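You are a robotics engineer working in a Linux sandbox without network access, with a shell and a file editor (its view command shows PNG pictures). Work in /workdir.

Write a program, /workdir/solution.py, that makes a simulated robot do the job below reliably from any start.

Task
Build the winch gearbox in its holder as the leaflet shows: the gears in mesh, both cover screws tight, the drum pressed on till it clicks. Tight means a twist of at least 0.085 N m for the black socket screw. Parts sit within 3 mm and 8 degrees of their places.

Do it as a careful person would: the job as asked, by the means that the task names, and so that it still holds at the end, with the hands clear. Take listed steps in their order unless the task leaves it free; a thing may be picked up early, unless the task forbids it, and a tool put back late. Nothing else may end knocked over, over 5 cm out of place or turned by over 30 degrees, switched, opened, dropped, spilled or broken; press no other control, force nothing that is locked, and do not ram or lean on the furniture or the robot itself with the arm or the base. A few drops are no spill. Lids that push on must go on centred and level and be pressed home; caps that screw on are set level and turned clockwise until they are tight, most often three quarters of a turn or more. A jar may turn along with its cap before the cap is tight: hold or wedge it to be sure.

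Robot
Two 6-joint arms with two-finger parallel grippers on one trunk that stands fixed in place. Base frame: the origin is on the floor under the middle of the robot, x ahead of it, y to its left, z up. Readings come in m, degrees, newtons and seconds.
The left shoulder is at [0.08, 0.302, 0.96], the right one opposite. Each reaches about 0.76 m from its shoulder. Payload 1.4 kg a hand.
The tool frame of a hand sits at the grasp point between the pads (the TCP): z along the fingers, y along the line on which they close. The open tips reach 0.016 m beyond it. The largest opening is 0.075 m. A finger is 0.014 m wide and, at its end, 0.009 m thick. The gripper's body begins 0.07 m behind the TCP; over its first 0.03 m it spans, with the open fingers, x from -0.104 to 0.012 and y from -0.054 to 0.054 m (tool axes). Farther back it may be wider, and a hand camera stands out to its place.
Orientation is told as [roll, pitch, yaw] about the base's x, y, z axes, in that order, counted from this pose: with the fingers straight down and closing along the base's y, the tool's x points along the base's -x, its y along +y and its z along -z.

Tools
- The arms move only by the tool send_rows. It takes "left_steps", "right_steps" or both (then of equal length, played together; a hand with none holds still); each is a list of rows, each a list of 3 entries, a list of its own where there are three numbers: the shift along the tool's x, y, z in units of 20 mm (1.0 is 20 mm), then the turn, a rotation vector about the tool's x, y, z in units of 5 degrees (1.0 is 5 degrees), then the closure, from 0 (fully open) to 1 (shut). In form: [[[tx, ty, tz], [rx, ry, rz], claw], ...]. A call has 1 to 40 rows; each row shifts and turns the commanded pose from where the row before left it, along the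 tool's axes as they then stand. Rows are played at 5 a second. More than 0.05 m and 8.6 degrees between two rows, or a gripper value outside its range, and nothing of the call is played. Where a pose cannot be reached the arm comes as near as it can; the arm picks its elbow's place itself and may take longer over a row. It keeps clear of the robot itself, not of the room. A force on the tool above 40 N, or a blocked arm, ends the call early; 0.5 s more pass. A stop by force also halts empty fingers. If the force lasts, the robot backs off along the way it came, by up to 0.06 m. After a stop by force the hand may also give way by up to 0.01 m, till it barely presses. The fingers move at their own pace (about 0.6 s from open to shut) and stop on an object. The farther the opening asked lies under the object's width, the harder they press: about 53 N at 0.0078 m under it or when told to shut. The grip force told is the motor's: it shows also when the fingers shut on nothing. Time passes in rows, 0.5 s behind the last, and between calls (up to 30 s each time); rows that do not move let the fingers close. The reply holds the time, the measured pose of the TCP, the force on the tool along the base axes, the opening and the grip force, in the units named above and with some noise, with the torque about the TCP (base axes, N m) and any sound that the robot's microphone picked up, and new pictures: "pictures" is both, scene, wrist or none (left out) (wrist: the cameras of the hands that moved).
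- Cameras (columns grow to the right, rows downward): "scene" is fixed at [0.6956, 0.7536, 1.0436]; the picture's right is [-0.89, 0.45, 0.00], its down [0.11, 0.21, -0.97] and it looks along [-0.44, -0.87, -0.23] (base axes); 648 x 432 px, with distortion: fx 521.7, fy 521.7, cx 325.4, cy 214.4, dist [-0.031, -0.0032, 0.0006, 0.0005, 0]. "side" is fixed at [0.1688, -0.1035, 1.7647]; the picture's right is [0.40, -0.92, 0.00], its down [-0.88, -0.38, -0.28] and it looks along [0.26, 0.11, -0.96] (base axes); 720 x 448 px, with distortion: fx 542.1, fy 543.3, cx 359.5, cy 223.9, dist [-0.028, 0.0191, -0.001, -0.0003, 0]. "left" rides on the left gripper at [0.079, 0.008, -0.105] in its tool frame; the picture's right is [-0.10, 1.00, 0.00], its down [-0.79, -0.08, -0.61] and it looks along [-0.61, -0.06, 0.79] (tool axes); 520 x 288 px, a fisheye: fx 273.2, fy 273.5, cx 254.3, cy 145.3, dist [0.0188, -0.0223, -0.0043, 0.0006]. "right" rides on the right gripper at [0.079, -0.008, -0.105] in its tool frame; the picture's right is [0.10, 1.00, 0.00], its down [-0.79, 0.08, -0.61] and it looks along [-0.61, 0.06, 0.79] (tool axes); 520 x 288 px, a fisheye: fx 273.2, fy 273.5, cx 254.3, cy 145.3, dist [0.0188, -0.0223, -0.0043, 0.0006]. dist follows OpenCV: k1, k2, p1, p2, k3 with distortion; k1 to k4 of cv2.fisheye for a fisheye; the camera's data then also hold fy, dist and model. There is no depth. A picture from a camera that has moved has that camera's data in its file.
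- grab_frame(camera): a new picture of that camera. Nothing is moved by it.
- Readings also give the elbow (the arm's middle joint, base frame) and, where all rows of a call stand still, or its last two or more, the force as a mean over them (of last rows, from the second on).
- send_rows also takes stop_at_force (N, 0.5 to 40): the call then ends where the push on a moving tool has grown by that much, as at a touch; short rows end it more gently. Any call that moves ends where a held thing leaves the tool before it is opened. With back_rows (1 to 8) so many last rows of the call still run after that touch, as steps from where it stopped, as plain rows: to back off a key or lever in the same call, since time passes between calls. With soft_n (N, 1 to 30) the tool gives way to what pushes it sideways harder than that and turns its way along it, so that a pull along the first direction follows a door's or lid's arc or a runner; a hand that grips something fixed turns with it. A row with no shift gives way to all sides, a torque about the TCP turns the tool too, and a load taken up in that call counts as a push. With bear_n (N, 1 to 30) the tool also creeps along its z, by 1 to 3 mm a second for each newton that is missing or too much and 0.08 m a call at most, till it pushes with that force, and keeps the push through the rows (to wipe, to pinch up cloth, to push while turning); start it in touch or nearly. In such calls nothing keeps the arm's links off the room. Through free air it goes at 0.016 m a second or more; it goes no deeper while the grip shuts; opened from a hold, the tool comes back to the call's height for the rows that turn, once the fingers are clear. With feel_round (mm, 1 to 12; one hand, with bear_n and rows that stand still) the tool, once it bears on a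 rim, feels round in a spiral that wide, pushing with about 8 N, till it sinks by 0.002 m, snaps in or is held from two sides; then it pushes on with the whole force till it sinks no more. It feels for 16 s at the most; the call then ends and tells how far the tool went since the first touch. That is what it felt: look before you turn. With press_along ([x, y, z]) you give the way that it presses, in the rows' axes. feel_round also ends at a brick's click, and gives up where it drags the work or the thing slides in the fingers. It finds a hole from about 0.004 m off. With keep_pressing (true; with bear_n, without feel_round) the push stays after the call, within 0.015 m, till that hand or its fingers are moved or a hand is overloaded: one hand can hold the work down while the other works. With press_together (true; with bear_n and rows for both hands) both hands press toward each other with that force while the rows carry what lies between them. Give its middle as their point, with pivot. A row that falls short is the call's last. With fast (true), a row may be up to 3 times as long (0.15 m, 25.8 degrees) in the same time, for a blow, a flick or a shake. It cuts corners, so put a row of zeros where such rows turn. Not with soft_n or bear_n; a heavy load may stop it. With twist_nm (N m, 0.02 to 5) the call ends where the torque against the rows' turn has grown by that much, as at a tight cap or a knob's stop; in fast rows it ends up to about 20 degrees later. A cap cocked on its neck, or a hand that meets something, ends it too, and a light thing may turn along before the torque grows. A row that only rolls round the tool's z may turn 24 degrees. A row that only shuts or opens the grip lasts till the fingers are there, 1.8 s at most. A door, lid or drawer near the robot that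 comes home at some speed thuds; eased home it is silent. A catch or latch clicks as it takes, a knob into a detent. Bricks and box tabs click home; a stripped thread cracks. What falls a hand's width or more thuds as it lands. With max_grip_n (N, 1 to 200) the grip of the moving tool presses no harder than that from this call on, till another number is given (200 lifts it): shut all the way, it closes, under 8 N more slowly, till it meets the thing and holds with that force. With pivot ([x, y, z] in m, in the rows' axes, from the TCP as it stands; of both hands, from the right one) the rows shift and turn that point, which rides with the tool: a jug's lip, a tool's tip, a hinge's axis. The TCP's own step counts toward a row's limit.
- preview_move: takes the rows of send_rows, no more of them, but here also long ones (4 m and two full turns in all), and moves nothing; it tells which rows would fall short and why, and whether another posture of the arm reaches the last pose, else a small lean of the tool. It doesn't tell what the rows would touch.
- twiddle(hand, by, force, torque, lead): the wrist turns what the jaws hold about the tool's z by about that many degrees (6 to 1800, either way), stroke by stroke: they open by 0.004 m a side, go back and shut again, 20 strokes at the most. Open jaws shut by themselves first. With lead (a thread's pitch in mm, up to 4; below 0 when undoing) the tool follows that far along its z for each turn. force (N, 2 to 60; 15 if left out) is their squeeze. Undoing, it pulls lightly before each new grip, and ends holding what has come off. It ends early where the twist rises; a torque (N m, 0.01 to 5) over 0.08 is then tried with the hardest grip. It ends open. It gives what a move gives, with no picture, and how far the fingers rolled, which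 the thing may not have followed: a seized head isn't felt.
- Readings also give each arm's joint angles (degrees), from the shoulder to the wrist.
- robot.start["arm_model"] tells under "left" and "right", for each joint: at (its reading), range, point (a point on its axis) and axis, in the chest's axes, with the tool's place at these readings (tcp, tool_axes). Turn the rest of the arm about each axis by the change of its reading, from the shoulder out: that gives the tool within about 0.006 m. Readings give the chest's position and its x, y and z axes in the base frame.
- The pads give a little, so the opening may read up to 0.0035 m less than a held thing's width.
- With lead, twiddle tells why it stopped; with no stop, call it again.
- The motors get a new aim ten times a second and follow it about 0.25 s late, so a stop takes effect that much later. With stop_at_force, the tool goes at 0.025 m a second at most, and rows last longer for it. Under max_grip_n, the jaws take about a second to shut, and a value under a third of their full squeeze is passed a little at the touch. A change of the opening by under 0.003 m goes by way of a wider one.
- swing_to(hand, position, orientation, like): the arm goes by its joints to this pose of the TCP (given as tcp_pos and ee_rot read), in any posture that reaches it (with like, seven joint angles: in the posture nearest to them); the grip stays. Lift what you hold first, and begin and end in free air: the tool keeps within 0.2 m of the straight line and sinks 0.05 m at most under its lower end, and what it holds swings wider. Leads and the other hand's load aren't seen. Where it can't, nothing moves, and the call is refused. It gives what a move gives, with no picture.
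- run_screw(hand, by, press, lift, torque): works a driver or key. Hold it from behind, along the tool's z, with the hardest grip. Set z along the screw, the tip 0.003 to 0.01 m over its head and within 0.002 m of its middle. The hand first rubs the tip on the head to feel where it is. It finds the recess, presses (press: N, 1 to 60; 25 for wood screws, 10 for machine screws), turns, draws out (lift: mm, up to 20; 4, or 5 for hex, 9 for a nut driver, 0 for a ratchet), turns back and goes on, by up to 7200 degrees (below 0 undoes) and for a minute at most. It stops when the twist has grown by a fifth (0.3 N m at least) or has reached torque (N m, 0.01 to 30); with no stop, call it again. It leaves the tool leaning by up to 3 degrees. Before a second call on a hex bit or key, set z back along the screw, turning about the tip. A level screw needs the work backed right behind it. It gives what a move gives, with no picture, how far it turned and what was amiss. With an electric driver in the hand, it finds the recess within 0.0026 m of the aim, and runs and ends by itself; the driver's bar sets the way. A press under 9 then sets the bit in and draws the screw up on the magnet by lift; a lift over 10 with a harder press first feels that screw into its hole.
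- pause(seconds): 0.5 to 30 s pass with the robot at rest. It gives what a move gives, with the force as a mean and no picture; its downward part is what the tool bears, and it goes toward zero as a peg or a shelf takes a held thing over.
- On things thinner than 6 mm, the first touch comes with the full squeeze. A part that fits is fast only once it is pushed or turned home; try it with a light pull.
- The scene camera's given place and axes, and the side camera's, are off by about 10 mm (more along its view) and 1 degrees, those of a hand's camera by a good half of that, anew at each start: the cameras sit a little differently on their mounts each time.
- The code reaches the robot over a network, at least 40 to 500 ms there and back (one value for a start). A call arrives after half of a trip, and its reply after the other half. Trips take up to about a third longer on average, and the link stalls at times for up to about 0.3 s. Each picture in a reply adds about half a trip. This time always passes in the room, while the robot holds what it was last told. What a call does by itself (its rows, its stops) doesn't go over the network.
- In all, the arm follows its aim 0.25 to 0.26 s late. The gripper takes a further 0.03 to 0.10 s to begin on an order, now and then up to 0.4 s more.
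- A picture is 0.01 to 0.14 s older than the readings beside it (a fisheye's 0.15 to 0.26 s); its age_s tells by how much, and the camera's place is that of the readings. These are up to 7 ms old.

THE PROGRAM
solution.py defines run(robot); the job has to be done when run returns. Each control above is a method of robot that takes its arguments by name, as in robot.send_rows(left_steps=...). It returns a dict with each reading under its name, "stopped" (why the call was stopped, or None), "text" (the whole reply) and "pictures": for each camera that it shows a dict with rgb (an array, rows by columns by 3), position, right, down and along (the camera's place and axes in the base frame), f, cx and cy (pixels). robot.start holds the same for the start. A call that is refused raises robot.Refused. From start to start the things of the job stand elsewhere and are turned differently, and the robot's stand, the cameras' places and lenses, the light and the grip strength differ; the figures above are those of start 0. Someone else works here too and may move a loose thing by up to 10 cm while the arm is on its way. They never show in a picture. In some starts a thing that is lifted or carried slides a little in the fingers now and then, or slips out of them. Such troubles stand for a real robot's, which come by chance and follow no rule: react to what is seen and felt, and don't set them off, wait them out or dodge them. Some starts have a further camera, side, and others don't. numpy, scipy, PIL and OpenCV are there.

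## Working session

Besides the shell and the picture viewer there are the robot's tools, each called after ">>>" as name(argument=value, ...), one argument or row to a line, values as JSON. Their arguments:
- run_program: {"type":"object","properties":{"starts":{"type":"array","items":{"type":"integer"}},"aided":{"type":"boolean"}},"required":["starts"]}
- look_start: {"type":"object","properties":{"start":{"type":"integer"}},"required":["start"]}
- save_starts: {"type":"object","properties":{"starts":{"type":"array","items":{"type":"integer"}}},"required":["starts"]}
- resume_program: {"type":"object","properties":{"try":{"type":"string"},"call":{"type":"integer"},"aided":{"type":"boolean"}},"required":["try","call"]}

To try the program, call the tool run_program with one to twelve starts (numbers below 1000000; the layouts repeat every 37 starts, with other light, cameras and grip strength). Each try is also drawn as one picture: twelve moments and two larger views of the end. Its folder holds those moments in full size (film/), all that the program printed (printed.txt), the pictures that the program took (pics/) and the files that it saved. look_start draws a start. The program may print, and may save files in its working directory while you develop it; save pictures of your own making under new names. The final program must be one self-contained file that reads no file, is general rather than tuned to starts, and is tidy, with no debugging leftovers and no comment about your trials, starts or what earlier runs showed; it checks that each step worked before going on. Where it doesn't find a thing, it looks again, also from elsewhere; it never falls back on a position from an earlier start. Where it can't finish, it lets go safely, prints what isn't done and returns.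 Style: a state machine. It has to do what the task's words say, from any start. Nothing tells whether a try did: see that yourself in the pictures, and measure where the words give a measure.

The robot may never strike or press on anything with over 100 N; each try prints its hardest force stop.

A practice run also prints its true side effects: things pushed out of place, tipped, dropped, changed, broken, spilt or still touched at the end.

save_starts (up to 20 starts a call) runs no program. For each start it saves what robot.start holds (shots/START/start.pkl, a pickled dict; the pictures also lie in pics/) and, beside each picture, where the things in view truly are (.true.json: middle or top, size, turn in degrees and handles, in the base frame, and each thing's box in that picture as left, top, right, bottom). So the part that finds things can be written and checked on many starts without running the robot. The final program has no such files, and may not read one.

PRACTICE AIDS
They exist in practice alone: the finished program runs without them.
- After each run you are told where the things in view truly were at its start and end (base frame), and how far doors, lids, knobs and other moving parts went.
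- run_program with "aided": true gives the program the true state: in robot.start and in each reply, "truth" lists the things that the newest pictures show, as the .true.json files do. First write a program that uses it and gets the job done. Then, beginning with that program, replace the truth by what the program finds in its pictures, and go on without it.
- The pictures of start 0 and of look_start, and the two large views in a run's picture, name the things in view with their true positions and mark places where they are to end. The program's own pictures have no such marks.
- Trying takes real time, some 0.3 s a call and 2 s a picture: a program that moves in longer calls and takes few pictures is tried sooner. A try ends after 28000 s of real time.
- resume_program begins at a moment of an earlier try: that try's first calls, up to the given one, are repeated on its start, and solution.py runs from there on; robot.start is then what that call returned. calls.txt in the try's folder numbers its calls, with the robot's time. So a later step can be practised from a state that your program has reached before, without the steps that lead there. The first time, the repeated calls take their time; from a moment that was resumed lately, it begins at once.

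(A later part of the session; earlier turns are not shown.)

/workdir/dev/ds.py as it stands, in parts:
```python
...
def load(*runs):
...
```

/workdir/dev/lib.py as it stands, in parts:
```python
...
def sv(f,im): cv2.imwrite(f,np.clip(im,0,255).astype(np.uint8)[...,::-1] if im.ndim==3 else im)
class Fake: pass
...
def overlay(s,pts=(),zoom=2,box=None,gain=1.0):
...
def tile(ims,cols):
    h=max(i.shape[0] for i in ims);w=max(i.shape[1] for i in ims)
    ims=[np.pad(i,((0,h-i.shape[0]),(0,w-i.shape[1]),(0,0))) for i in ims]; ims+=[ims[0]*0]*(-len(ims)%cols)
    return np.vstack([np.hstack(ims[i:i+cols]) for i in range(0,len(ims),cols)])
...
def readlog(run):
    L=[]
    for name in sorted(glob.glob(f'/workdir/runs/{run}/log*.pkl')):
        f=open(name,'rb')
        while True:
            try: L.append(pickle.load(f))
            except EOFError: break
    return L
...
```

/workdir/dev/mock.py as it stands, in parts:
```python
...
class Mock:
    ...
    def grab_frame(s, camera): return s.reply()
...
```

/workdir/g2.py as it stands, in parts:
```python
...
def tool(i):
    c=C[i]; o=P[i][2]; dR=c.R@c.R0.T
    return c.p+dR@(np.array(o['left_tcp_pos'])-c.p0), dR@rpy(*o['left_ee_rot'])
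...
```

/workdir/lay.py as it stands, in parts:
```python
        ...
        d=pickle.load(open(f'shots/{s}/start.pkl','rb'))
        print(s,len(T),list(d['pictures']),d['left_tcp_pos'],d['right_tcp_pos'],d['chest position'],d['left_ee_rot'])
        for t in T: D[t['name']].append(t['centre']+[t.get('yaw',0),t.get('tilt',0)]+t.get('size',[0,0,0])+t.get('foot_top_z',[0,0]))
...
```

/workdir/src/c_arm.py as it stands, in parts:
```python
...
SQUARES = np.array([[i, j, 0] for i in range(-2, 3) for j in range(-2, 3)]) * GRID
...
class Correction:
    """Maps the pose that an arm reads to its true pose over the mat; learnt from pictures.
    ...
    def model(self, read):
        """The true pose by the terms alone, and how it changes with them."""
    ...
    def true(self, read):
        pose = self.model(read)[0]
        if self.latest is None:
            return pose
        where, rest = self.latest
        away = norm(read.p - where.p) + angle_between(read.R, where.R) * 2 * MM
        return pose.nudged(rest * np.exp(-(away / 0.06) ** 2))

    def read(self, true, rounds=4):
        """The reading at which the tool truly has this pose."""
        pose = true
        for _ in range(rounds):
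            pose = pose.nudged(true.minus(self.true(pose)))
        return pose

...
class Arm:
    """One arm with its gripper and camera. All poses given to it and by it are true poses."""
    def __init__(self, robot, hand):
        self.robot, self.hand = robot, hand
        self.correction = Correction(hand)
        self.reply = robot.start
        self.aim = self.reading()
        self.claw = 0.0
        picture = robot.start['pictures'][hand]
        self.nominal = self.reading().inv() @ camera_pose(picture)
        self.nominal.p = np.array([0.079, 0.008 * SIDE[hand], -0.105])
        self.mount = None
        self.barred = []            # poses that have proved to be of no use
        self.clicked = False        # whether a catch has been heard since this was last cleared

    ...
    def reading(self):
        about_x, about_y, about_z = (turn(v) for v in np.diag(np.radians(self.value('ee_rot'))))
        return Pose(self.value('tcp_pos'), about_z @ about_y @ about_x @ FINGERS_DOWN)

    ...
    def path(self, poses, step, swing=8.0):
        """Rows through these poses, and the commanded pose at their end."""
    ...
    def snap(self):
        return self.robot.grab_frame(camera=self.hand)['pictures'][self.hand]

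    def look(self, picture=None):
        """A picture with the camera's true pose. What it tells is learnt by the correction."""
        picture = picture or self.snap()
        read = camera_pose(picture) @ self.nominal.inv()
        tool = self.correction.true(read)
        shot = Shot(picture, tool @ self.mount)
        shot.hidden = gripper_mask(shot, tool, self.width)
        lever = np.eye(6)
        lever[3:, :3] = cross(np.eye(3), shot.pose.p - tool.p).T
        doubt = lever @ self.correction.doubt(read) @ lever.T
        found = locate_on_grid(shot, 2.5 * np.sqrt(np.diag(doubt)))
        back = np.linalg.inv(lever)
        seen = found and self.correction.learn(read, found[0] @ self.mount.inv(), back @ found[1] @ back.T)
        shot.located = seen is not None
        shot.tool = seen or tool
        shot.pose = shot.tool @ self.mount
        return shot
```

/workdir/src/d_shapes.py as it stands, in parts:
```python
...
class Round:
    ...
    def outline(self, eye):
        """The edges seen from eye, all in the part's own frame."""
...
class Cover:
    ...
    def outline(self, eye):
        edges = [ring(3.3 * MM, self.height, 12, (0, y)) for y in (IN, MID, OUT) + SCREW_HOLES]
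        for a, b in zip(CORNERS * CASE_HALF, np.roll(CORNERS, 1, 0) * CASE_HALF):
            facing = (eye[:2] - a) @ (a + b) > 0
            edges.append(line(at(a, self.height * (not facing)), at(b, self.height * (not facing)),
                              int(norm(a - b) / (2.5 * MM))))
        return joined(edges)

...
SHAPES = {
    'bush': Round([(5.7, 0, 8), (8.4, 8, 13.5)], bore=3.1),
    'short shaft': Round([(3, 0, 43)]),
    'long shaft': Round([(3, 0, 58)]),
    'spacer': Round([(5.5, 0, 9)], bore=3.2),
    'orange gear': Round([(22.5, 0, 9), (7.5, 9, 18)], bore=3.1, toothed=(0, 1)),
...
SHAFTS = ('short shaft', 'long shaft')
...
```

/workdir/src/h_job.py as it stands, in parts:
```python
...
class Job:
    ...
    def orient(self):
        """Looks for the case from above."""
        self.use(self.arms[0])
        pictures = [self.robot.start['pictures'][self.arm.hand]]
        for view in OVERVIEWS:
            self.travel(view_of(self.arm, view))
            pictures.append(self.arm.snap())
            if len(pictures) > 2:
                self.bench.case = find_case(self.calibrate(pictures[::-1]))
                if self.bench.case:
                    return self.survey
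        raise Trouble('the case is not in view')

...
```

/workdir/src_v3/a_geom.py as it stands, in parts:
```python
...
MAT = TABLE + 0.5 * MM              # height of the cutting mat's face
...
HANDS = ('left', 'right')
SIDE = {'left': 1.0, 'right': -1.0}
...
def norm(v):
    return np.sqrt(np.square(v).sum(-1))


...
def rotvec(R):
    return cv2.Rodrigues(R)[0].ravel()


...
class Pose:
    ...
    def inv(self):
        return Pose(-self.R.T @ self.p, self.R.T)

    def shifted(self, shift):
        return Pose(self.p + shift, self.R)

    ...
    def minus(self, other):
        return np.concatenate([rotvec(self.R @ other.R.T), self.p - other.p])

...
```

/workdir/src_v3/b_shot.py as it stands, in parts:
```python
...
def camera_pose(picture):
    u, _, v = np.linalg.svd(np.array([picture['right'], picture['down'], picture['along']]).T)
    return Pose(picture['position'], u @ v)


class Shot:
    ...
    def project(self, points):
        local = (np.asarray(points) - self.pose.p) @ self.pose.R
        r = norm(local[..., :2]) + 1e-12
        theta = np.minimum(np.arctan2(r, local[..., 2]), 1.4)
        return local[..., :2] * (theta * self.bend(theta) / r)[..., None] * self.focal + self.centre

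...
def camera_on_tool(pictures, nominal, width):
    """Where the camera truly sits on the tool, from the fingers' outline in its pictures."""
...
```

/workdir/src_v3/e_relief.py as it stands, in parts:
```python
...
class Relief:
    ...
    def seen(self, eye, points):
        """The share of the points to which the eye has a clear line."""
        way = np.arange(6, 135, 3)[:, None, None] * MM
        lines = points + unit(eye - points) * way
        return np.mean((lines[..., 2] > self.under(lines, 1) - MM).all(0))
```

```bash
cd /workdir; cat dev/replay.py dev/ds.py dev/hunts.py; wc -l dev/*.py; sed -n 1,200p dev/mock.py
```

```text
import sys,os,pickle,numpy as np
run=sys.argv[1]; d=f'/workdir/runs/{run}'
import glob; LOG=[]
for name in sorted(glob.glob(d+'/log*.pkl')):
    f=open(name,'rb')
    while True:
        try: LOG.append(pickle.load(f))
        except EOFError: break
os.makedirs('/tmp/rp_'+run,exist_ok=True); os.chdir('/tmp/rp_'+run)
G={'__name__':'sol'}; exec(compile(open(d+'/solution.py').read(),'sol','exec'),G)
class R:
    class Refused(Exception): pass
    start=LOG[0][2]; i=0
    def __getattr__(s,n):
        def f(**k):
            s.i+=1; assert LOG[s.i][0]==n,(s.i,n); return LOG[s.i][2]
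        return f
G['previews']=lambda r:None
r=R(); out=[]; look=G['Arm'].look; P=lambda p: p and (p.p.copy(),p.R.copy())
def lk(self,picture=None):
    s=look(self,picture); J=G['JOB']; who=[sys._getframe(i).f_code.co_name for i in (1,2,3)]
    if picture is None:
        pl=J.plan
        out.append(dict(n=r.i,who=who,hand=self.hand,rgb=s.rgb.astype(np.uint8),focal=s.focal,centre=s.centre,dist=s.dist,pose=P(s.pose),tool=P(s.tool),hidden=np.packbits(s.hidden),located=s.located,width=self.width,
            truth=LOG[r.i][2].get('truth'),kind=J.thing and J.thing.kind,thing=J.thing and P(J.thing.pose),held=P(J.held),case=P(J.bench.case),step=pl and pl.step and tuple(pl.step),level=sys._getframe(1).f_locals.get('level')))
    return s
fa=G['Bench'].find_again; finds=[]
def fa2(self,shots,lost):
    T=lambda ts:[(t.kind,P(t.pose)) for t in ts if t is not lost]
    finds.append(dict(n=r.i,count=len(shots),kind=lost.kind,was=P(lost.pose),loose=T(self.loose),fitted=T(self.fitted),case=P(self.case),block=P(self.block),rest=P(self.rest),ground=self.ground,mat=self.mat,bare=self.bare))
    return fa(self,shots,lost)
G['Bench'].find_again=fa2
G['Arm'].look=lk; G['show']=lambda *a,**k:None
G['run'](r); pickle.dump(dict(shots=out,finds=finds,truth0=LOG[0][2].get('truth')),open(f'/workdir/v/ds_{run}.pkl','wb')); print(run,len(out),r.i,len(LOG))
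from lib import *
NAMES={'bush':'bush','short shaft':'short steel','long shaft':'long steel','spacer':'spacer','orange gear':'orange','pinion':'pinion','blue gear':'blue','cover':'gearbox cover','screw':'socket screw','drum':'drum','case':'gearbox case'}
def load(*runs):
    out=[]
    for run in runs:
        D=pickle.load(open(f'/workdir/v/ds_{run}.pkl','rb')); S=[]
        for d in D['shots']:
            s=Shot.__new__(Shot); s.__dict__=dict(d); s.rgb=d['rgb'].astype(np.float32); s.hidden=np.unpackbits(d['hidden']).reshape(288,520)>0; s.mat_colour=np.array([62.,104,92]); s.run=run
            for k in ('pose','tool','thing','held','case'): setattr(s,k,d[k] and Pose(*d[k]))
            s.step=d['step'] and Step(*d['step']); S.append(s)
        c0=[np.array(t['centre'])-s.case.p for s in S for t in s.truth or [] if 'gearbox case' in t['name'] and s.case]
        shift=at(np.mean(c0[:12],0),0)
        for s in S: s.shift=shift
        out+=S
    return out
def true_of(s,kind,near):
    c=[t for t in s.truth or [] if NAMES[kind] in t['name']]
    if not c: return None
    t=min(c,key=lambda t:norm(np.array(t['centre'])-s.shift-near))
    return np.array(t['centre'])-s.shift-UP*(SHAPES[kind].height/2), t['tilt']
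def mm(v): return np.round(np.asarray(v)*1e3,1)
import re,glob,sys,numpy as np,collections
res=collections.defaultdict(list)
for f in sorted(sum((glob.glob(f'/workdir/runs/{a}*/log.txt') for a in sys.argv[1:]),[])):
    cur=None
    for l in open(f):
        m=re.search(r'plan (.*?) \[.*\] (left|right) \((-?\d+), (-?\d+).*\] (-?\d+) (step|ASIDE)',l)
        if m: kind,hand,tilt,yaw=m.group(1),m.group(2)[0],int(m.group(4)),int(m.group(5)); cur=None; n0=int(l.split()[0])
        if '== thread' in l and cur is None: cur=[]; res[kind].append([f[14:17]+'_'+f[23:-8],n0,hand,tilt,yaw,cur,False])
        m=re.search(r'thread sink touch \d+ .*array\(\[(.*?)\]',l)
        if m and cur is not None:
            v=np.array([float(x) for x in m.group(1).split(',')]); a=np.radians(yaw)
            if 'hop' in prev: cur.append(0)
            cur[-1]=(v[0]*np.cos(a)+v[1]*np.sin(a),-v[0]*np.sin(a)+v[1]*np.cos(a),v[2])
        if ('== seat' in l or '== press' in l) and cur is not None: res[kind][-1][-1]=True
        prev=l
for k,v in res.items():
    print(k)
    for run,n0,hand,tilt,yaw,cur,ok in v:
        if cur: print('  ',run,n0,hand,tilt,yaw,len(cur),'in' if ok else 'NO',np.round(cur[-1],1),'rim',np.round(np.median([c[2] for c in cur[:-1]]),1) if len(cur)>1 else '')
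   19 dev/det.py
   21 dev/ds.py
   70 dev/harness.py
   19 dev/hunts.py
   66 dev/jobdev.py
   59 dev/lib.py
   42 dev/meas.py
   91 dev/mock.py
   34 dev/replay.py
   29 dev/shadow.py
   11 dev/shots.py
   44 dev/survey.py
   18 dev/t_cmd.py
    7 dev/t_cmd2.py
   18 dev/t_det.py
   39 dev/t_fall.py
   23 dev/t_held.py
    9 dev/t_lab.py
   12 dev/t_plan.py
   23 dev/t_slide.py
    7 dev/t_tr.py
   30 dev/truthbench.py
  691 total
"""logic dry run: python3 dev/mock.py LAYOUT SEED [exp files]; no vision"""
exec(open('/workdir/dev/truthbench.py').read())
import os, time
os.makedirs('/tmp/mock', exist_ok=True); os.chdir('/tmp/mock')
LAY, rng = int(sys.argv[1]), np.random.default_rng(int(sys.argv[2]))
for f in ['dev/harness.py', 'dev/jobdev.py'] + sys.argv[3:]: exec(compile(open('/workdir/' + f).read(), f, 'exec'))
from scipy.spatial.transform import Rotation
TRUE, _ = full_bench(LAY); ERR = float(os.environ.get('ERR', .7)); SLIP = float(os.environ.get('SLIP', 0))
class Mock:
    class Refused(Exception): pass
    def __init__(s):
        s.start = pickle.load(open(f'/workdir/shots/{LAY}/start.pkl', 'rb')); s.t = 0
        s.pose = {h: Arm(s, h).reading() for h in HANDS}; s.w = {h: .075 for h in HANDS}; s.held = None; s.fit = []
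    def reply(s, stopped=None, text=''):
        o = {'t': s.t, 'stopped': stopped, 'text': text, 'pictures': {h: s.start['pictures'][h] for h in HANDS}}
        for h in HANDS:
            o.update({h + '_tcp_pos': s.pose[h].p.tolist(), h + '_ee_rot': Rotation.from_matrix(s.pose[h].R @ FINGERS_DOWN).as_euler('xyz', degrees=True).tolist(), h + '_gripper_width': s.w[h], h + '_wrist_force': [0, 0, 0], h + '_wrist_torque': [0, 0, 0], h + '_gripper_force': 0})
        return o
    def floor(s, th, p, was):
        l = TRUE.case.inv() @ p
        for st in LEAFLET:
            off = norm(l[:2] - [0, st.place])
            if st.kind == th.kind and off < .006:
                if was > TABLE + st.entry - .001 and off > .001: return TABLE + st.entry
                if st.kind in TEETH and was > TABLE + st.seat + .008 and s.teeth: return TABLE + st.seat + .009
                return TABLE + st.seat
        return TABLE
    def send_rows(s, left_steps=None, right_steps=None, **k):
        h, rows = ('left', left_steps) if left_steps else ('right', right_steps); assert 0 < len(rows) <= 40; s.t += 1.1; s.teeth = rng.random() < .5
        for t, r, c in rows:
            t, r = np.array(t) * .02, np.array(r) * 5; assert norm(t) <= .0501 and (norm(r) <= 8.6 or (norm(r[:2]) + norm(t) < 1e-6 and norm(r) <= 24)) and 0 <= c <= 1, (t, r, c); s.t += .2
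            old = s.pose[h]; new = old @ Pose(t, turn(np.radians(r))); s.pose[h] = new; w = OPENING * (1 - c)
            if s.held and s.held[0] == h:
                _, th, rel = s.held
                slip = norm(t) > .01 and rng.random() < SLIP
                if w > s.w[h] + .002 or slip:
                    p = (old @ rel).p; s.teeth = rng.random() < .2; z = s.floor(th, p, p[2]); s.held = None
                    if z > TABLE: th.pose = Pose(at(p, z), spin(th.pose.yaw))
                    elif slip:
                        rl = TRUE.relief([th])
                        while True:
                            q = laid(th.kind, p + at(rng.normal(0, .04, 2), 0), rng.uniform(0, 360), rng.choice(LEANS[th.kind])).on_level(TABLE)
                            if q.middle[0] > .2 and rl.under(q.pose @ q.shape.skin(), 3).max() <= TABLE: break
                        th.pose = q.pose; L('#### SLIP', th.kind, mm(q.middle), round(q.pose.yaw), round(q.lean))
                    else: th.pose = th.rested().pose
                    if c == 1: s.w[h] = 0; return s.reply('the held thing left the tool')
                else:
                    th.pose = new @ rel; z = s.floor(th, th.pose.p, (old @ rel).p[2])
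                    if th.underside < z - 1e-4:
                        s.pose[h] = new.shifted(UP * (z - th.underside)); th.pose = s.pose[h] @ rel
                        if 'stop_at_force' in k: return s.reply('the force on the tool changed by as much as was asked')
                    continue
            tip = new @ np.array([0, 0, .0125])
            near = [th for th in TRUE.loose if norm((th.middle - tip)[:2]) < (.014 if th.upright else .03) and th.underside - .002 < min((new @ HEEL)[2], (new @ TOE)[2]) < max(s_[:, 2].max() for s_ in th.solids())]
            if near and w < s.w[h] - .001 and c == 1 and s.w[h] > grip_of(near[0]).width:
                th = min(near, key=lambda th: abs(tip[2] - th.pose.p[2] - GRIPS[th.kind].height)); s.w[h] = grip_of(th).width - .0015
                if th.kind in REVERSIBLE and th.pose.R[:, 2] @ JOB.thing.pose.R[:, 2] < 0: th.reverse()
                s.held = h, th, between_pads(th, new); continue
            s.w[h] = w
            if w < .0095 and 'stop_at_force' in k:
                low = (new @ HEEL)[2]; tops = [th.pose.p[2] + th.shape.height for th in TRUE.loose if norm((th.middle - tip)[:2]) < .012 and (w < .005 or 'shaft' not in th.kind)]
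                if tops and low < max(tops): s.pose[h] = new.shifted(UP * (max(tops) - low)); return s.reply('the force on the tool changed by as much as was asked')
        if 'twist_nm' in k and rng.random() < .5: return s.reply('the torque grew')
        return dict(s.reply(), heard='snap' if s.held and s.held[1].kind == 'drum' and s.held[1].pose.p[2] < .7925 and rng.random() < .5 else None)
    def grab_frame(s, camera): return s.reply()
    def preview_move(s, **k): return s.reply()
    def pause(s, seconds): return s.reply()
    def twiddle(s, hand, **k): s.w[hand] = .018; return s.reply(None, 'twist')
Correction.true = lambda s, p: p; Correction.read = lambda s, p, rounds=4: p
def _look(self, picture=None):
    sh = Shot(self.robot.start['pictures'][self.hand], self.pose @ self.nominal); sh.tool = self.pose; sh.located = True; return sh
Arm.look = _look; zoomed = lambda *a, **k: None
align = lambda shot, outline, pose, cov, search=0: (pose, .7)
def _see(self, shot, doubt):
    thing = self.thing
    c = [t for t in TRUE.loose if t.kind == thing.kind and norm(t.middle - thing.middle) < .01]
    if not c: raise Trouble('not where it was')
    thing.pose = thing.pose.shifted(c[0].middle - thing.middle + at(rng.normal(0, ERR * MM, 2), 0))
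Job.see_thing = _see; Job.is_screw = lambda *a: False
def _loose(self): return [Thing(t.kind, Pose(t.pose.p, t.pose.R)) for t in TRUE.loose if not covers(TRUE.case, CASE_HALF, t.middle)]
def orient(self):
    for a in self.arms: a.mount = a.nominal
    self.use(self.arms[0]); self.bench = copy.copy(TRUE); self.bench.fitted = []; return self.survey
def survey(self): self.bench.loose = _loose(self); return self.choose
def _again(self, shots, lost):
    self.loose = [t for t in self.loose if t is not lost]
    c = [t for t in _loose(self) if t.kind == lost.kind and all(norm(t.middle - o.middle) > .005 for o in self.loose)]
    if c: lost.pose = min(c, key=lambda t: norm(t.middle - lost.middle)).pose
    self.loose.append(lost); return bool(c)
Job.orient = orient; Job.survey = survey; Bench.find_again = _again
t0 = time.time(); run(Mock()); print('sim', round(REC.t), 'calls', REC.n, 'real', round(time.time() - t0), 'left', len(JOB.todo))
```

```bash
cd /workdir; cat dev/lib.py | head -60; cp -r src src_v4; ls runs | tail -22; python3 - <<'E'
import sys; sys.path.insert(0,'/workdir/dev')
from lib import *
LOG=readlog('033_start50')
for n,k,o in LOG[1:12]:
    print(n,[x for x in o.keys()][:30] if n=='grab_frame' else '')
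E
```

```text
import glob,pickle,sys
_src=''.join(open(f).read() for f in sorted(glob.glob('/workdir/src/*.py')))
exec(compile(_src,'src','exec'))
np.set_printoptions(precision=4,suppress=True,linewidth=200)
def sv(f,im): cv2.imwrite(f,np.clip(im,0,255).astype(np.uint8)[...,::-1] if im.ndim==3 else im)
class Fake: pass
def replay(*fs):
    """shots of experiment logs"""
    arms=None; out=[]
    for f in fs:
        L=pickle.load(open(f,'rb'))
        if arms is None:
            r=Fake(); r.start=L[0][2]; arms={h:Arm(r,h) for h in HANDS}
            for h in HANDS:
                pics=[];w=.075
                for n,k,o in L:
                    w=o.get(h+'_gripper_width',w)
                    if h in o.get('pictures',{}) and w>.074: pics.append(o['pictures'][h])
                arms[h].mount=camera_on_tool(pics[:4],arms[h].nominal,.0751)
        for i,(n,k,o) in enumerate(L):
            for h in HANDS:
                if h+'_tcp_pos' in o: arms[h].reply=o
                if h in o.get('pictures',{}):
                    a=arms[h]; pr=a.correction.true(camera_pose(o['pictures'][h])@a.nominal.inv())
                    s=a.look(o['pictures'][h]); s.hand=h; s.err=s.tool.minus(pr); s.name=f'{f[5:8]}:{i}'; out.append(s)
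    return arms,out
def overlay(s,pts=(),zoom=2,box=None,gain=1.0):
    im=np.clip((s.rgb/255)**(0.75)*255*gain,0,255)
    if box is None: box=(0,0,520,288)
    x0,y0,x1,y1=[int(v) for v in box]
    im=cv2.warpAffine(im,np.array([[zoom,0,-x0*zoom],[0,zoom,-y0*zoom]],float),(int((x1-x0)*zoom),int((y1-y0)*zoom)),flags=cv2.INTER_CUBIC)
    im=np.ascontiguousarray(np.clip(im,0,255).astype(np.uint8))
    for P,col in pts:
        P=np.asarray(P); uv=s.project(P) if P.shape[-1]==3 else P
        for q in (uv.reshape(-1,2)-[x0,y0])*zoom: cv2.circle(im,(int(round(q[0])),int(round(q[1]))),1,col,-1)
    return im
def tile(ims,cols):
    h=max(i.shape[0] for i in ims);w=max(i.shape[1] for i in ims)
    ims=[np.pad(i,((0,h-i.shape[0]),(0,w-i.shape[1]),(0,0))) for i in ims]; ims+=[ims[0]*0]*(-len(ims)%cols)
    return np.vstack([np.hstack(ims[i:i+cols]) for i in range(0,len(ims),cols)])
def load_shots(f):
    out=[]
    for d in pickle.load(open(f,'rb')):
        s=Shot.__new__(Shot); s.__dict__=d; out.append(s)
    return out
def ortho(s,c,half,z,res=0.2e-3,gain=1.):
    """picture laid on the level z, x up, y left"""
    xs=c[0]+np.arange(half[0],-half[0],-res); ys=c[1]+np.arange(half[1],-half[1],-res)
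    P=np.stack(np.broadcast_arrays(xs[:,None],ys[None],z),-1)
    return np.clip((np.clip(sample(s.rgb,s.project(P)),0,255)/255)**.75*255*gain,0,255).astype(np.uint8)
def readlog(run):
    L=[]
    for name in sorted(glob.glob(f'/workdir/runs/{run}/log*.pkl')):
        f=open(name,'rb')
        while True:
            try: L.append(pickle.load(f))
            except EOFError: break
    return L
def text(o): return ' | '.join(l for l in o['text'].split('\n') if not any(k in l for k in ('left_','right_','chest')))
022_start7
022_start9
023_start0
024_start0
025_start0
026_start35
027_start2
027_start29
028_start2
028_start29
029_start2
029_start29
030_start2
030_start29
031_start2
031_start7
032_start1
032_start7
033_start41
033_start42
033_start46
033_start50
send_rows 
send_rows 
grab_frame ['stopped', 'text', 'taken', 'truth', 'pictures']
send_rows 
grab_frame ['stopped', 'text', 'taken', 'truth', 'pictures']
send_rows 
grab_frame ['stopped', 'text', 'taken', 'truth', 'pictures']
send_rows 
grab_frame ['stopped', 'text', 'taken', 'truth', 'pictures']
send_rows 
grab_frame ['stopped', 'text', 'taken', 'truth', 'pictures']
```

```bash
cd /workdir; cat > /tmp/t1.py <<'E'
import sys; sys.path.insert(0,'/workdir/dev')
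from lib import *
for run in ['033_start41','033_start42','033_start46','033_start50']:
    LOG=readlog(run); r=Fake(); r.start=LOG[0][2]; arms={h:Arm(r,h) for h in HANDS}
    D={h:[] for h in HANDS}
    for n,k,o in LOG[1:]:
        if n=='send_rows':
            h='left' if 'left_steps' in k else 'right'; arms[h].reply=o
        if n=='grab_frame':
            h=k['camera']; D[h].append((arms[h].reading(),camera_pose(o['pictures'][h])))
    for h in HANDS:
        if len(D[h])<10: continue
        A=np.concatenate([np.c_[rd.R,np.eye(3)] for rd,c in D[h]]); b=np.concatenate([c.p-rd.p for rd,c in D[h]])
        x=np.linalg.lstsq(A,b,rcond=None)[0]; res=(b-A@x).reshape(-1,3)*1e3
        rr=np.degrees([rotvec(rd.R.T@c.R@(D[h][0][0].R.T@D[h][0][1].R).T) for rd,c in D[h]])
        print(run,h,len(res),np.round(x*1e3,1),'res sd',res.std(0).round(2),'max',abs(res).max(0).round(2),'rot sd',rr.std(0).round(3))
E
python3 /tmp/t1.py
```

```text
033_start41 left 49 [  79.2    7.7 -104.9   -1.    -0.5    0.2] res sd [0.21 0.16 0.19] max [0.75 0.43 0.77] rot sd [0.077 0.045 0.04 ]
033_start41 right 28 [  79.2   -7.8 -104.9   -0.3   -0.1   -0. ] res sd [0.17 0.22 0.15] max [0.37 0.55 0.32] rot sd [0.055 0.057 0.044]
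033_start42 left 57 [  76.8    7.5 -101.6   -0.3   -1.2    0.3] res sd [0.16 0.14 0.23] max [0.42 0.33 1.01] rot sd [0.053 0.053 0.031]
033_start42 right 42 [  79.2   -7.8 -104.9   -0.1   -0.5    0. ] res sd [0.17 0.19 0.2 ] max [0.47 0.51 0.53] rot sd [0.049 0.064 0.035]
033_start46 left 46 [  79.2    7.8 -104.9    0.2   -1.1    0.1] res sd [0.15 0.2  0.2 ] max [0.34 0.44 0.67] rot sd [0.042 0.052 0.036]
033_start46 right 113 [  79.2   -7.7 -105.     0.1   -0.3   -0.2] res sd [0.18 0.17 0.19] max [0.53 0.5  1.01] rot sd [0.062 0.061 0.033]
033_start50 left 47 [  79.2    7.8 -104.6    1.1   -0.7    0.5] res sd [0.2  0.19 0.18] max [0.43 0.49 0.63] rot sd [0.046 0.04  0.031]
033_start50 right 43 [  79.2   -7.7 -105.     0.4   -0.2   -0. ] res sd [0.17 0.22 0.3 ] max [0.37 0.57 1.29] rot sd [0.054 0.041 0.033]
```

```bash
cd /workdir; python3 - <<'E'
import re
s=open('src/c_arm.py').read()
s=s.replace("""        picture = robot.start['pictures'][hand]
        self.nominal = self.reading().inv() @ camera_pose(picture)
        self.nominal.p = np.array([0.079, 0.008 * SIDE[hand], -0.105])
""","""        self.nominal = self.reading().inv() @ camera_pose(robot.start['pictures'][hand])
""")
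s=s.replace("""        return self.robot.grab_frame(camera=self.hand)['pictures'][self.hand]
""","""        \"\"\"A picture, with the pose that the arm reads.\"\"\"
        return dict(self.robot.grab_frame(camera=self.hand)['pictures'][self.hand], read=self.reading())
""")
s=s.replace("""        read = camera_pose(picture) @ self.nominal.inv()
""","""        read = picture['read']
""")
open('src/c_arm.py','w').write(s)
s=open('src/h_job.py').read()
s=s.replace("""        pictures = [self.robot.start['pictures'][self.arm.hand]]
""","""        pictures = [self.arm.snap()]
""")
open('src/h_job.py','w').write(s)
E
cat > dev/t_loc.py <<'E'
"""replays the pictures of runs through the current Arm.look; prints surprises"""
import sys; sys.path.insert(0,'/workdir/dev')
from lib import *
from multiprocessing import Pool
def go(run):
    LOG=readlog(run); r=Fake(); r.start=LOG[0][2]; arms={h:Arm(r,h) for h in HANDS}; out=[]
    pics={h:[] for h in HANDS}
    for i,(n,k,o) in enumerate(LOG):
        if n=='send_rows':
            h='left' if 'left_steps' in k else 'right'; arms[h].reply=o
        if n=='grab_frame':
            h=k['camera']; pics[h].append((i,arms[h].reply,dict(o['pictures'][h],read=arms[h].reading())))
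    for h in HANDS:
        a=arms[h]; P=pics[h]; a.reply=P[0][1]; first=[p[2] for p in P[:7]]
        a.mount=camera_on_tool(first,a.nominal,a.width)
        for p in first: a.look(p)
        learn=Correction.learn
        for i,rep,p in P:
            a.reply=rep; pr=a.correction.true(p['read']); c=a.correction; info={}
            def spy(self,read,seen,cov):
                pose,J=self.model(read); spread=J@self.covariance@J.T+self.SCATTER+cov
                m=np.array([seen.shifted(s).minus(pose) for s in SQUARES]); su=(m*np.linalg.solve(spread,m.T).T).sum(1)
                info.update(su=su.min(),miss=m[su.argmin()],sd=np.sqrt(np.diag(cov))); return learn(self,read,seen,cov)
            Correction.learn=spy; s=a.look(p); Correction.learn=learn
            out.append(dict(run=run,n=i,hand=h,located=s.located,err=s.tool.minus(pr),tilt=s.tool.tilt,p=s.tool.p,**info))
    return out
if __name__=='__main__':
    R=sum(Pool(4).map(go,sys.argv[1:]),[]); pickle.dump(R,open('/tmp/loc.pkl','wb'))
    su=np.array([r.get('su',np.nan) for r in R]); print(len(R),'unlocated',sum(not r['located'] for r in R),'pct',np.nanpercentile(su,[50,75,90,95,98,99,100]).round(1))
    K=np.array([57.3]*3+[1e3]*3)
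    print('miss sd',np.std([r['miss'] for r in R if r.get('su',99)<40],0)*K,'err sd',np.std([r['err'] for r in R if r.get('su',99)<40],0)*K, 'fit sd',np.median([r['sd'] for r in R if 'sd' in r],0)*K)
    for r in R:
        if r.get('su',99)>22: print(r['run'],r['n'],r['hand'],r['located'],round(r['tilt']),(r['p']*1e3).round(),round(r.get('su',-1)),(r['miss']*K).round(1) if 'miss' in r else '',(r['sd']*K).round(2) if 'sd' in r else '')
E
time python3 dev/t_loc.py 033_start41 033_start42 033_start46 033_start50 032_start1 032_start7 031_start2 2>&1 | tail -50; nproc
```

```text
multiprocessing.pool.RemoteTraceback: 
"""
Traceback (most recent call last):
  File "/workdir/dev/t_loc.py", line 6, in go
    LOG=readlog(run); r=Fake(); r.start=LOG[0][2]; arms={h:Arm(r,h) for h in HANDS}; out=[]
                                        ~~~^^^
IndexError: list index out of range
"""

The above exception was the direct cause of the following exception:

Traceback (most recent call last):
  File "/workdir/dev/t_loc.py", line 28, in <module>
    R=sum(Pool(4).map(go,sys.argv[1:]),[]); pickle.dump(R,open('/tmp/loc.pkl','wb'))
          ~~~~~~~~~~~^^^^^^^^^^^^^^^^^
IndexError: list index out of range
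2
real	0m36.546s
user	1m7.281s
sys	0m0.579s
```

```bash
cd /workdir; ls -la runs/03*/log*.pkl | awk '{print $5,$9}'; time OMP_NUM_THREADS=1 python3 dev/t_loc.py 033_start41 033_start42 033_start46 033_start50 032_start1 031_start2 2>&1 | tail -50
```

```text
25225790 runs/030_start2/log.pkl
34180926 runs/030_start29/log.pkl
39069202 runs/032_start1/log.pkl
33040089 runs/033_start41/log.pkl
7564779 runs/033_start41/log00335.pkl
33400356 runs/033_start42/log.pkl
17292079 runs/033_start42/log00593.pkl
33427388 runs/033_start46/log.pkl
33065209 runs/033_start46/log00236.pkl
11702150 runs/033_start46/log00507.pkl
33360038 runs/033_start50/log.pkl
11962985 runs/033_start50/log00308.pkl
multiprocessing.pool.RemoteTraceback: 
"""
Traceback (most recent call last):
  File "/workdir/dev/t_loc.py", line 6, in go
    LOG=readlog(run); r=Fake(); r.start=LOG[0][2]; arms={h:Arm(r,h) for h in HANDS}; out=[]
                                        ~~~^^^
IndexError: list index out of range
"""

The above exception was the direct cause of the following exception:

Traceback (most recent call last):
  File "/workdir/dev/t_loc.py", line 28, in <module>
    R=sum(Pool(4).map(go,sys.argv[1:]),[]); pickle.dump(R,open('/tmp/loc.pkl','wb'))
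          ~~~~~~~~~~~^^^^^^^^^^^^^^^^^
IndexError: list index out of range
real	0m27.120s
user	0m44.986s
sys	0m0.558s
```

```bash
cd /workdir; time OMP_NUM_THREADS=1 python3 dev/t_loc.py 033_start41 033_start42 033_start46 033_start50 032_start1 030_start2 030_start29 2>&1 | tail -50
```

```text
616 unlocated 4 pct [   2.8    5.1    9.2   13.7   18.9   23.2 1630.3]
miss sd [0.3014 0.1453 0.1456 0.8256 0.9461 1.1776] err sd [0.2482 0.1406 0.1382 0.7946 0.8335 0.9541] fit sd [0.0304 0.0309 0.0147 0.0649 0.0606 0.058 ]
033_start46 319 left False 50 [646. 135. 822.] -1  
033_start46 321 left False 50 [647. 137. 800.] -1  
033_start46 56 right True 18 [559. -30. 758.] 247 [ -1.7   2.2  -0.    4.2  -9.6 -14.6] [0.03 0.04 0.02 0.04 0.05 0.07]
033_start46 270 right False 20 [540. -60. 850.] 294 [ -1.1   2.5   0.1   7.8  -6.1 -12.3] [0.03 0.06 0.02 0.14 0.07 0.08]
033_start46 272 right True 21 [559. -67. 847.] 23 [-0.4 -0.1 -0.2 -4.8 -0.4 -0.7] [0.07 0.05 0.04 0.19 0.12 0.26]
033_start46 281 right True 1 [ 572. -207.  845.] 30 [ 0.5 -0.8  0.1 -4.6  1.1  0.3] [0.06 0.04 0.03 0.09 0.14 0.18]
033_start46 314 right True 19 [532. -66. 835.] 119 [-0.4  1.1  0.1 -6.8 -4.4 -6.8] [0.03 0.06 0.02 0.13 0.07 0.08]
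033_start46 316 right True 21 [561. -67. 848.] 26 [-0.4  0.  -0.1 -4.6 -0.3 -2.3] [0.07 0.05 0.04 0.2  0.12 0.28]
030_start29 37 left True -1 [ 259. -122.  774.] 23 [ 0.7 -0.3 -0.1  0.4  2.3 -4.2] [0.04 0.03 0.02 0.03 0.05 0.09]
030_start29 287 left False 0 [341.  58. 810.] 1630 [ 1.5  1.2 11.1  3.1 -6.  -2. ] [0.03 0.02 0.01 0.04 0.05 0.04]
real	0m32.519s
user	0m59.975s
sys	0m0.690s
```

```bash
cd /workdir; cat > /tmp/t2.py <<'E'
import sys; sys.path.insert(0,'/workdir/dev')
from ds import *
S=load('033_start46'); LOG=readlog('033_start46'); ims=[]
g=np.array([[x,y,MAT] for x in np.arange(.3,.8,.02) for y in np.arange(-.3,.2,.02)])
for n in (54,56,268,270,312,314):
    c=[s for s in S if s.n==n]
    if not c: print(n,'none'); continue
    s=c[0]; im=overlay(s,[(g[norm(g-s.tool.p)<.2],(255,255,0))],1.15); cv2.putText(im,f'{n} {s.who}',(2,14),0,.5,(255,255,255)); ims.append(im)
    o=LOG[n-1][2]; print(n,o['right_tcp_pos'],o['right_ee_rot'],o['right_wrist_force'],o['right_wrist_torque'],o['right_joint angles'],LOG[n][2]['pictures']['right']['position'],[ (t['name'],t['centre'],t['yaw']) for t in LOG[n][2]['truth'] if 'key' in t['name']])
sv('v/a.png',tile(ims,3))
E
python3 /tmp/t2.py
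```

```text
54 [0.5596, -0.0174, 0.7829] [-2.5, -22.1, 62.7] [3.3, 1.5, -1.1] [-0.05, 0.01, -0.03] [28.9, 74.6, 0.0, 30.9, 54.6, 80.0, -31.6] [ 0.5108 -0.1197  0.8502] [('red-handled hex key', [0.489, -0.068, 0.789], -88.0)]
56 [0.5649, -0.0113, 0.7784] [-2.1, -23.4, 62.3] [-5.3, -3.4, 2.6] [-0.02, -0.04, 0.01] [28.9, 78.4, 0.0, 24.3, 56.3, 79.2, -31.0] [ 0.5156 -0.1146  0.8434] [('red-handled hex key', [0.489, -0.068, 0.789], -88.0)]
268 none
270 [0.5483, -0.0527, 0.8551] [3.3, -21.1, -32.1] [-7.1, -3.7, -0.2] [0.03, 0.02, -0.01] [28.0, 66.3, 0.0, 30.2, 69.6, 106.4, 57.5] [ 0.4469 -0.0056  0.9234] [('red-handled hex key', [0.487, -0.067, 0.789], -89.0)]
312 none
314 [0.5476, -0.0549, 0.8474] [2.4, -20.8, -31.8] [-0.3, -0.6, -2.0] [0.0, 0.07, 0.01] [27.9, 67.0, 0.0, 30.5, 69.5, 106.6, 57.4] [ 0.4463 -0.0072  0.9166] [('red-handled hex key', [0.487, -0.067, 0.789], -89.0)]
```

View /workdir/v/a.png

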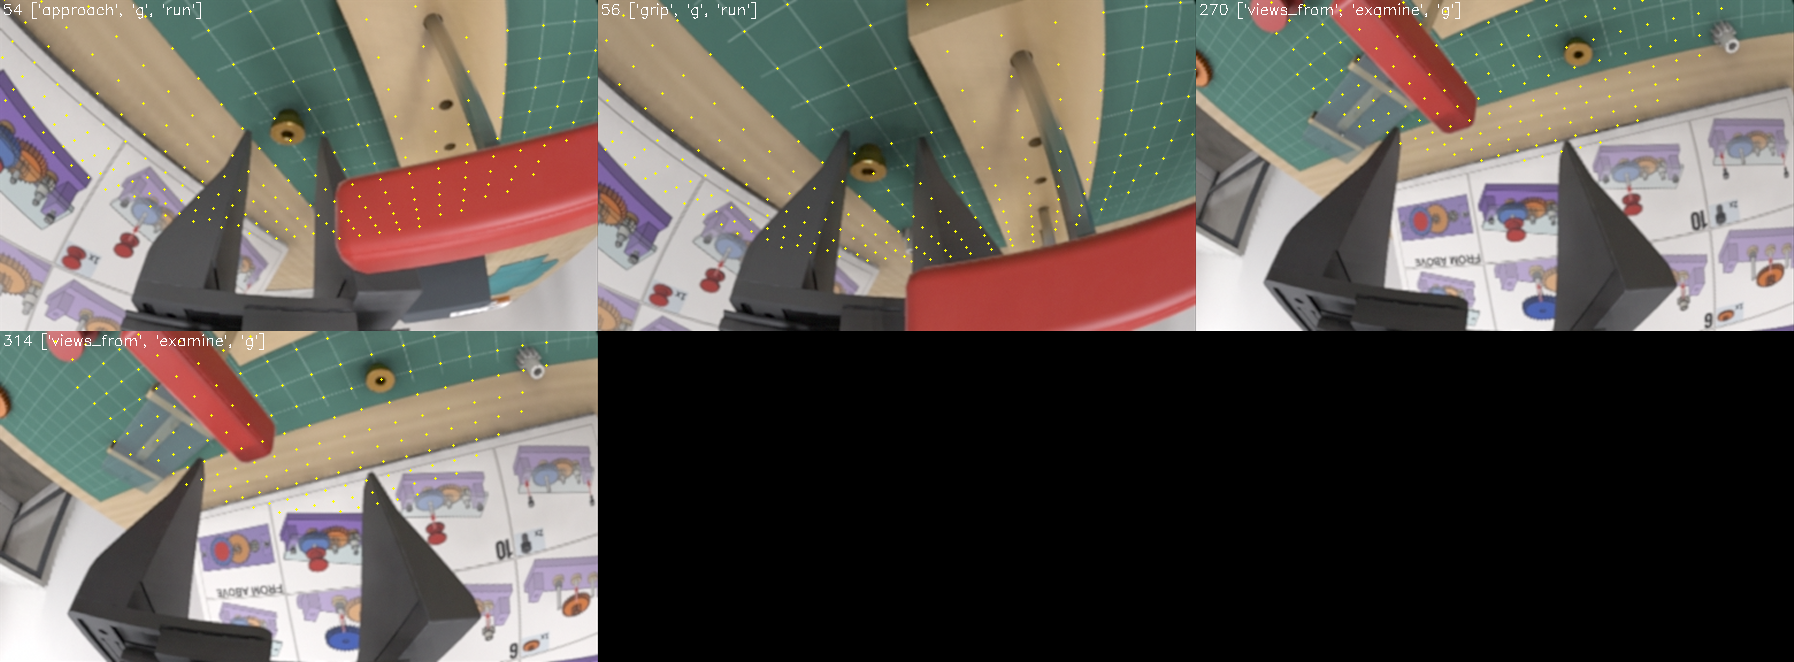

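```bash
cd /workdir; cat > /tmp/t3.py <<'E'
import sys; sys.path.insert(0,'/workdir/dev')
from lib import *
R=pickle.load(open('/tmp/loc.pkl','rb')); K=np.array([57.3]*3+[1e3]*3)
for run in sorted({r['run'] for r in R}):
    LOG=readlog(run); rr=[r for r in R if r['run']==run and 'miss' in r]; A=[]
    for r in rr:
        o=LOG[r['n']][2]; p=o['pictures'][r['hand']]; k=r['n']-1
        while 't' not in LOG[k][2]: k-=1
        A.append((p.get('age_s',np.nan),p.get('t',np.nan)-LOG[k][2]['t'],r['su']))
    A=np.array(A); print(run,list(p.keys()) if run.endswith('46') else '',o['text'][:200].replace('\n','|') if run.endswith('46') else '',o['taken'],LOG[k][2]['t'],'age',A[:,0].mean().round(2),'su',np.percentile(A[:,2],[50,90]).round(1), 'miss sd',(np.std([r['miss'] for r in rr if r['su']<40],0)*K).round(2))
    d=[LOG[i+1][2]['t']-LOG[i][2]['t']-.2*len(LOG[i+1][1].get('left_steps') or LOG[i+1][1].get('right_steps')) for i in range(1,len(LOG)-1) if LOG[i][0]==LOG[i+1][0]=='send_rows' and len(LOG[i+1][1])==1]
    print('    call overhead',np.percentile(d,[5,25,50]).round(2))
E
python3 /tmp/t3.py
```

```text
030_start2    482.9 age 0.21 su [3.5 9.5] miss sd [0.37 0.14 0.12 0.67 0.74 1.53]
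    call overhead [0.7 0.7 0.7]
030_start29    564.1 age 0.22 su [3.6 9.3] miss sd [0.37 0.12 0.14 0.58 0.85 1.36]
    call overhead [-3.5  0.7  0.7]
032_start1    673.2 age 0.21 su [2.8 7.9] miss sd [0.29 0.14 0.16 0.78 0.89 1.15]
    call overhead [0.8 0.8 0.8]
033_start41    436.4 age 0.22 su [2.  4.5] miss sd [0.2  0.13 0.14 0.74 0.98 0.62]
    call overhead [0.7 0.8 0.8]
033_start42    1789.2 age 0.2 su [3.4 9.2] miss sd [0.27 0.15 0.16 0.87 1.1  1.19]
    call overhead [0.9 1.  1. ]
033_start46 ['position', 'right', 'down', 'along', 'f', 'cx', 'cy', 'fy', 'dist', 'model', 'age_s', 'rgb'] taken  1777.0 age 0.22 su [2.2 8.8] miss sd [0.25 0.16 0.14 0.98 0.93 0.87]
    call overhead [0.5 0.6 0.6]
033_start50    1119.8 age 0.21 su [ 4.2 12.8] miss sd [0.38 0.14 0.14 0.82 0.92 1.52]
    call overhead [0.7 0.7 0.8]
```

```bash
cd /workdir
python3 dev/hunts.py 033 032; python3 - <<'E'
import sys; sys.path.insert(0,'/workdir/dev')
from lib import *
import glob
for f in sorted(glob.glob('/workdir/runs/00*/log.pkl'))+sorted(glob.glob('/workdir/runs/01*/log.pkl')):
    try:
        L=readlog(f.split('/')[-2]); L=L[0] if isinstance(L[0],list) else L
    except Exception as e: continue
    for n,k,o in L:
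        if n=='send_rows' and k.get('pictures'):
            rows=k.get('left_steps') or k.get('right_steps')
            if all(not any(r[0]) and not any(r[1]) for r in rows): print(f,k['pictures'],list(k),list(o['pictures'])); break
E
```

```text
bush
   032_1 34 l 0 -84 2 in [0.  0.4 8.7] rim 15.8
   032_1 53 r 0 60 1 in [-0.5 -0.7 13.8] rim 
   032_1 70 r 0 84 2 in [ 0.6  0.8 14.9] rim 13.4
   032_7 34 l 0 -84 1 in [-1.1  0.2  9.3] rim 
   032_7 49 r 0 60 2 in [ 1.2 -1.1 16.6] rim 15.6
   032_7 71 r 25 60 4 in [-1.1 -0.7 17. ] rim 16.9
   033_41 34 l 0 -84 5 in [-2.9 -0.3 14.7] rim 14.5
   033_41 74 l 25 -12 2 in [0.7 1.  7.7] rim 14.2
   033_42 34 l 0 -84 8 in [-1.4 -0.1 10.9] rim 14.3
   033_42 88 l 0 36 18 NO [-0.7 -1.1 15.6] rim 15.6
   033_42 174 r 0 60 6 in [ 0.9 -0.  14.6] rim 13.5
   033_42 217 l 0 -60 1 in [ 0.6  0.1 15.5] rim 
   033_46 34 l 0 -84 1 in [ 0.4  0.6 15.4] rim 
   033_46 113 l 0 -72 1 in [ 0.1  0.2 15.3] rim 
   033_50 34 l 0 -84 3 in [-0.6  1.1 15.1] rim 15.7
   033_50 59 r 0 60 1 in [ 0.2  0.1 15.4] rim 
   033_50 81 l 0 -60 1 in [ 0.6  0.7 14.1] rim 
short shaft
   032_1 95 l 0 -84 1 in [-0.6  1.   8.3] rim 
   032_1 111 l 0 -48 11 in [1.9 0.9 5. ] rim 18.8
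   032_7 100 r 25 84 18 in [ 2.7 -0.1  7.6] rim 21.7
   032_7 152 l 0 -48 1 in [ 0.2 -1.1  8.4] rim 
   033_41 173 l 0 -84 54 in [-3.1  1.5  8.9] rim 23.6
   033_41 333 l 5 -48 1 in [ 0.2 -0.3  6.5] rim 
   033_42 235 l 0 -96 68 in [-2.   0.3  7.3] rim 22.2
   033_42 394 l 0 -36 56 in [-0.6  0.3  7.4] rim 21.5
   033_46 129 r 25 84 1 in [0.6 0.6 8.2] rim 
   033_46 144 l 0 12 10 in [-2.6  0.2  7.4] rim 21.4
   033_50 97 l 0 -84 1 in [0.6 0.2 8. ] rim 
   033_50 111 l 0 -48 1 in [0.3 0.5 9.3] rim 
long shaft
   032_1 160 l 0 -12 1 in [-0.2  0.4  8.3] rim 
   032_7 167 l 0 -12 1 in [ 0.6 -0.1  8. ] rim 
   033_41 348 l 0 -120 144 NO [ 1.9 -0.5 22. ] rim 22.3
   033_42 528 l 0 -96 5 in [-2.   1.4  7.1] rim 22.0
   033_46 177 r 0 36 1 in [-1.1  1.3  9.6] rim 
   033_50 125 l 0 -48 4 in [ 1.3 -0.6  8.1] rim 22.0
spacer
   032_1 174 l 20 -60 1 in [ 0.1  1.  23.7] rim 
   032_7 181 l 0 -24 1 in [ 0.3  0.3 22.4] rim 
   033_42 550 l 20 -72 1 in [ 1.2  1.5 22.3] rim 
   033_46 192 r 0 12 11 in [ 5.5 -1.4 15.1] rim 65.1
   033_50 145 r 0 0 18 NO [ 1.1 -0.4 65.9] rim 65.8
   033_50 194 r 0 -12 7 in [ 1.4  0.2 21.9] rim 64.8
orange gear
   032_1 188 r 0 84 12 in [ 3.   1.3 22.3] rim 50.8
   033_42 564 r 0 84 1 in [-0.1 -1.4 21.2] rim 
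   033_46 339 r 0 84 1 in [-1.6 -1.5 29.5] rim 
   033_50 220 r 0 84 11 in [ 2.2  1.  22.6] rim 50.8
pinion
   032_1 225 l 15 -84 1 in [ 1.3  1.1 29.9] rim 
   032_7 225 r 0 84 2 in [ 0.3 -0.7 22. ] rim 50.6
   033_42 613 r 0 96 1 in [ 0.  -1.9 22.2] rim 
   033_46 388 r 0 84 1 in [-0.8 -0.4 20.7] rim 
   033_50 254 l 15 -84 2 in [-0.8 -0.7 29.3] rim 49.9
blue gear
   032_1 245 r 0 72 1 in [ 0.3  1.4 29.9] rim 
   032_7 241 r 0 72 1 in [-0.7 -1.2 31. ] rim 
   033_42 642 l 5 -60 2 in [ 0.3  0.1 38.8] rim 66.5
   033_46 403 r 0 72 1 in [-4.2 -2.3 40.1] rim 
   033_50 284 l 0 -60 1 in [ 0.3  0.7 39.3] rim 
cover
   032_1 261 r 0 90 1 in [ 1.9 -1.4 47.8] rim 
   032_7 255 r 5 90 1 in [-0.3 -0.8 42.8] rim 
   033_42 682 r 15 90 1 in [ 7.9 -7.6 39.7] rim 
   033_46 422 r 15 90 1 in [ 1.5  0.8 42.4] rim 
   033_50 303 r 0 90 1 in [ 0.  -0.5 42.9] rim 
screw
   032_1 279 r 0 -24 1 in [-0.9  0.3 41. ] rim 
   032_7 270 l 0 -24 1 in [-0.5  1.2 41. ] rim 
   032_7 332 l 0 -12 18 NO [ 2.9 -0.2 49.3] rim 48.7
   032_7 381 r 0 24 2 in [-0.4  0.5 41.1] rim 47.5
   033_42 712 l 0 -36 1 in [ 0.8  1.3 40.6] rim 
   033_46 437 r 0 48 2 in [-0.   0.8 40.3] rim 47.7
   033_46 502 r 0 24 18 NO [ 1.4  0.7 47.8] rim 47.8
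   033_46 551 r 0 24 18 NO [ 0.8 -1.2 47.6] rim 47.7
   033_46 599 r 0 24 18 NO [-2.9 -1.  47.7] rim 47.8
   033_46 647 r 0 24 18 NO [ 3.2 -0.5 47.3] rim 47.4
   033_46 695 r 0 24 18 NO [ 1.2 -0.7 46.6] rim 46.9
   033_46 743 r 0 24 18 NO [ 0.3 -1.  47.1] rim 47.3
   033_46 791 r 0 24 18 NO [-0.9  1.  47.6] rim 47.6
   033_46 839 r 0 24 18 NO [-1.8 -1.1 46.8] rim 46.8
   033_50 324 r 0 24 1 in [-0.2 -0.2 42. ] rim 
   033_50 401 r 47 -36 1 in [-2.2  0.4 40.8] rim 
drum
   032_1 354 l 0 -12 7 in [-2.5  0.4 51.5] rim 64.8
   032_7 442 r 0 48 1 in [ 0.5  0.  52.2] rim 
   033_50 465 r 0 48 1 in [ 0.8 -0.  52.4] rim 
/workdir/runs/005_start0/log.pkl wrist ['left_steps', 'pictures'] ['left']
/workdir/runs/006_start0/log.pkl none ['left_steps', 'pictures'] []
/workdir/runs/007_start0/log.pkl wrist ['left_steps', 'pictures'] ['left']
```

```bash
cd /workdir; cat > /tmp/t4.py <<'E'
import sys; sys.path.insert(0,'/workdir/dev')
from ds import *
ims=[]
for run in ['032_start1','033_start41','033_start42','033_start46','033_start50']:
    S=load(run); seen=set()
    for s in S:
        if s.who[0]=='carry' and s.kind in SHAFTS and s.step not in seen:
            seen.add(s.step); p=s.tool@s.held; c=s.project(p.p)
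            pts=p@SHAPES[s.kind].outline(p.inv()@s.pose.p)[0][::3]
            im=overlay(s,[(pts,(255,255,0))],6,(c[0]-22,c[1]-22,c[0]+22,c[1]+30)); cv2.putText(im,f'{run[9:]} {s.n} {s.kind[:4]}',(2,14),0,.5,(255,255,255)); ims.append(im)
sv('v/a.png',tile(ims,5))
E
python3 /tmp/t4.py
```

```text
(no output)
```

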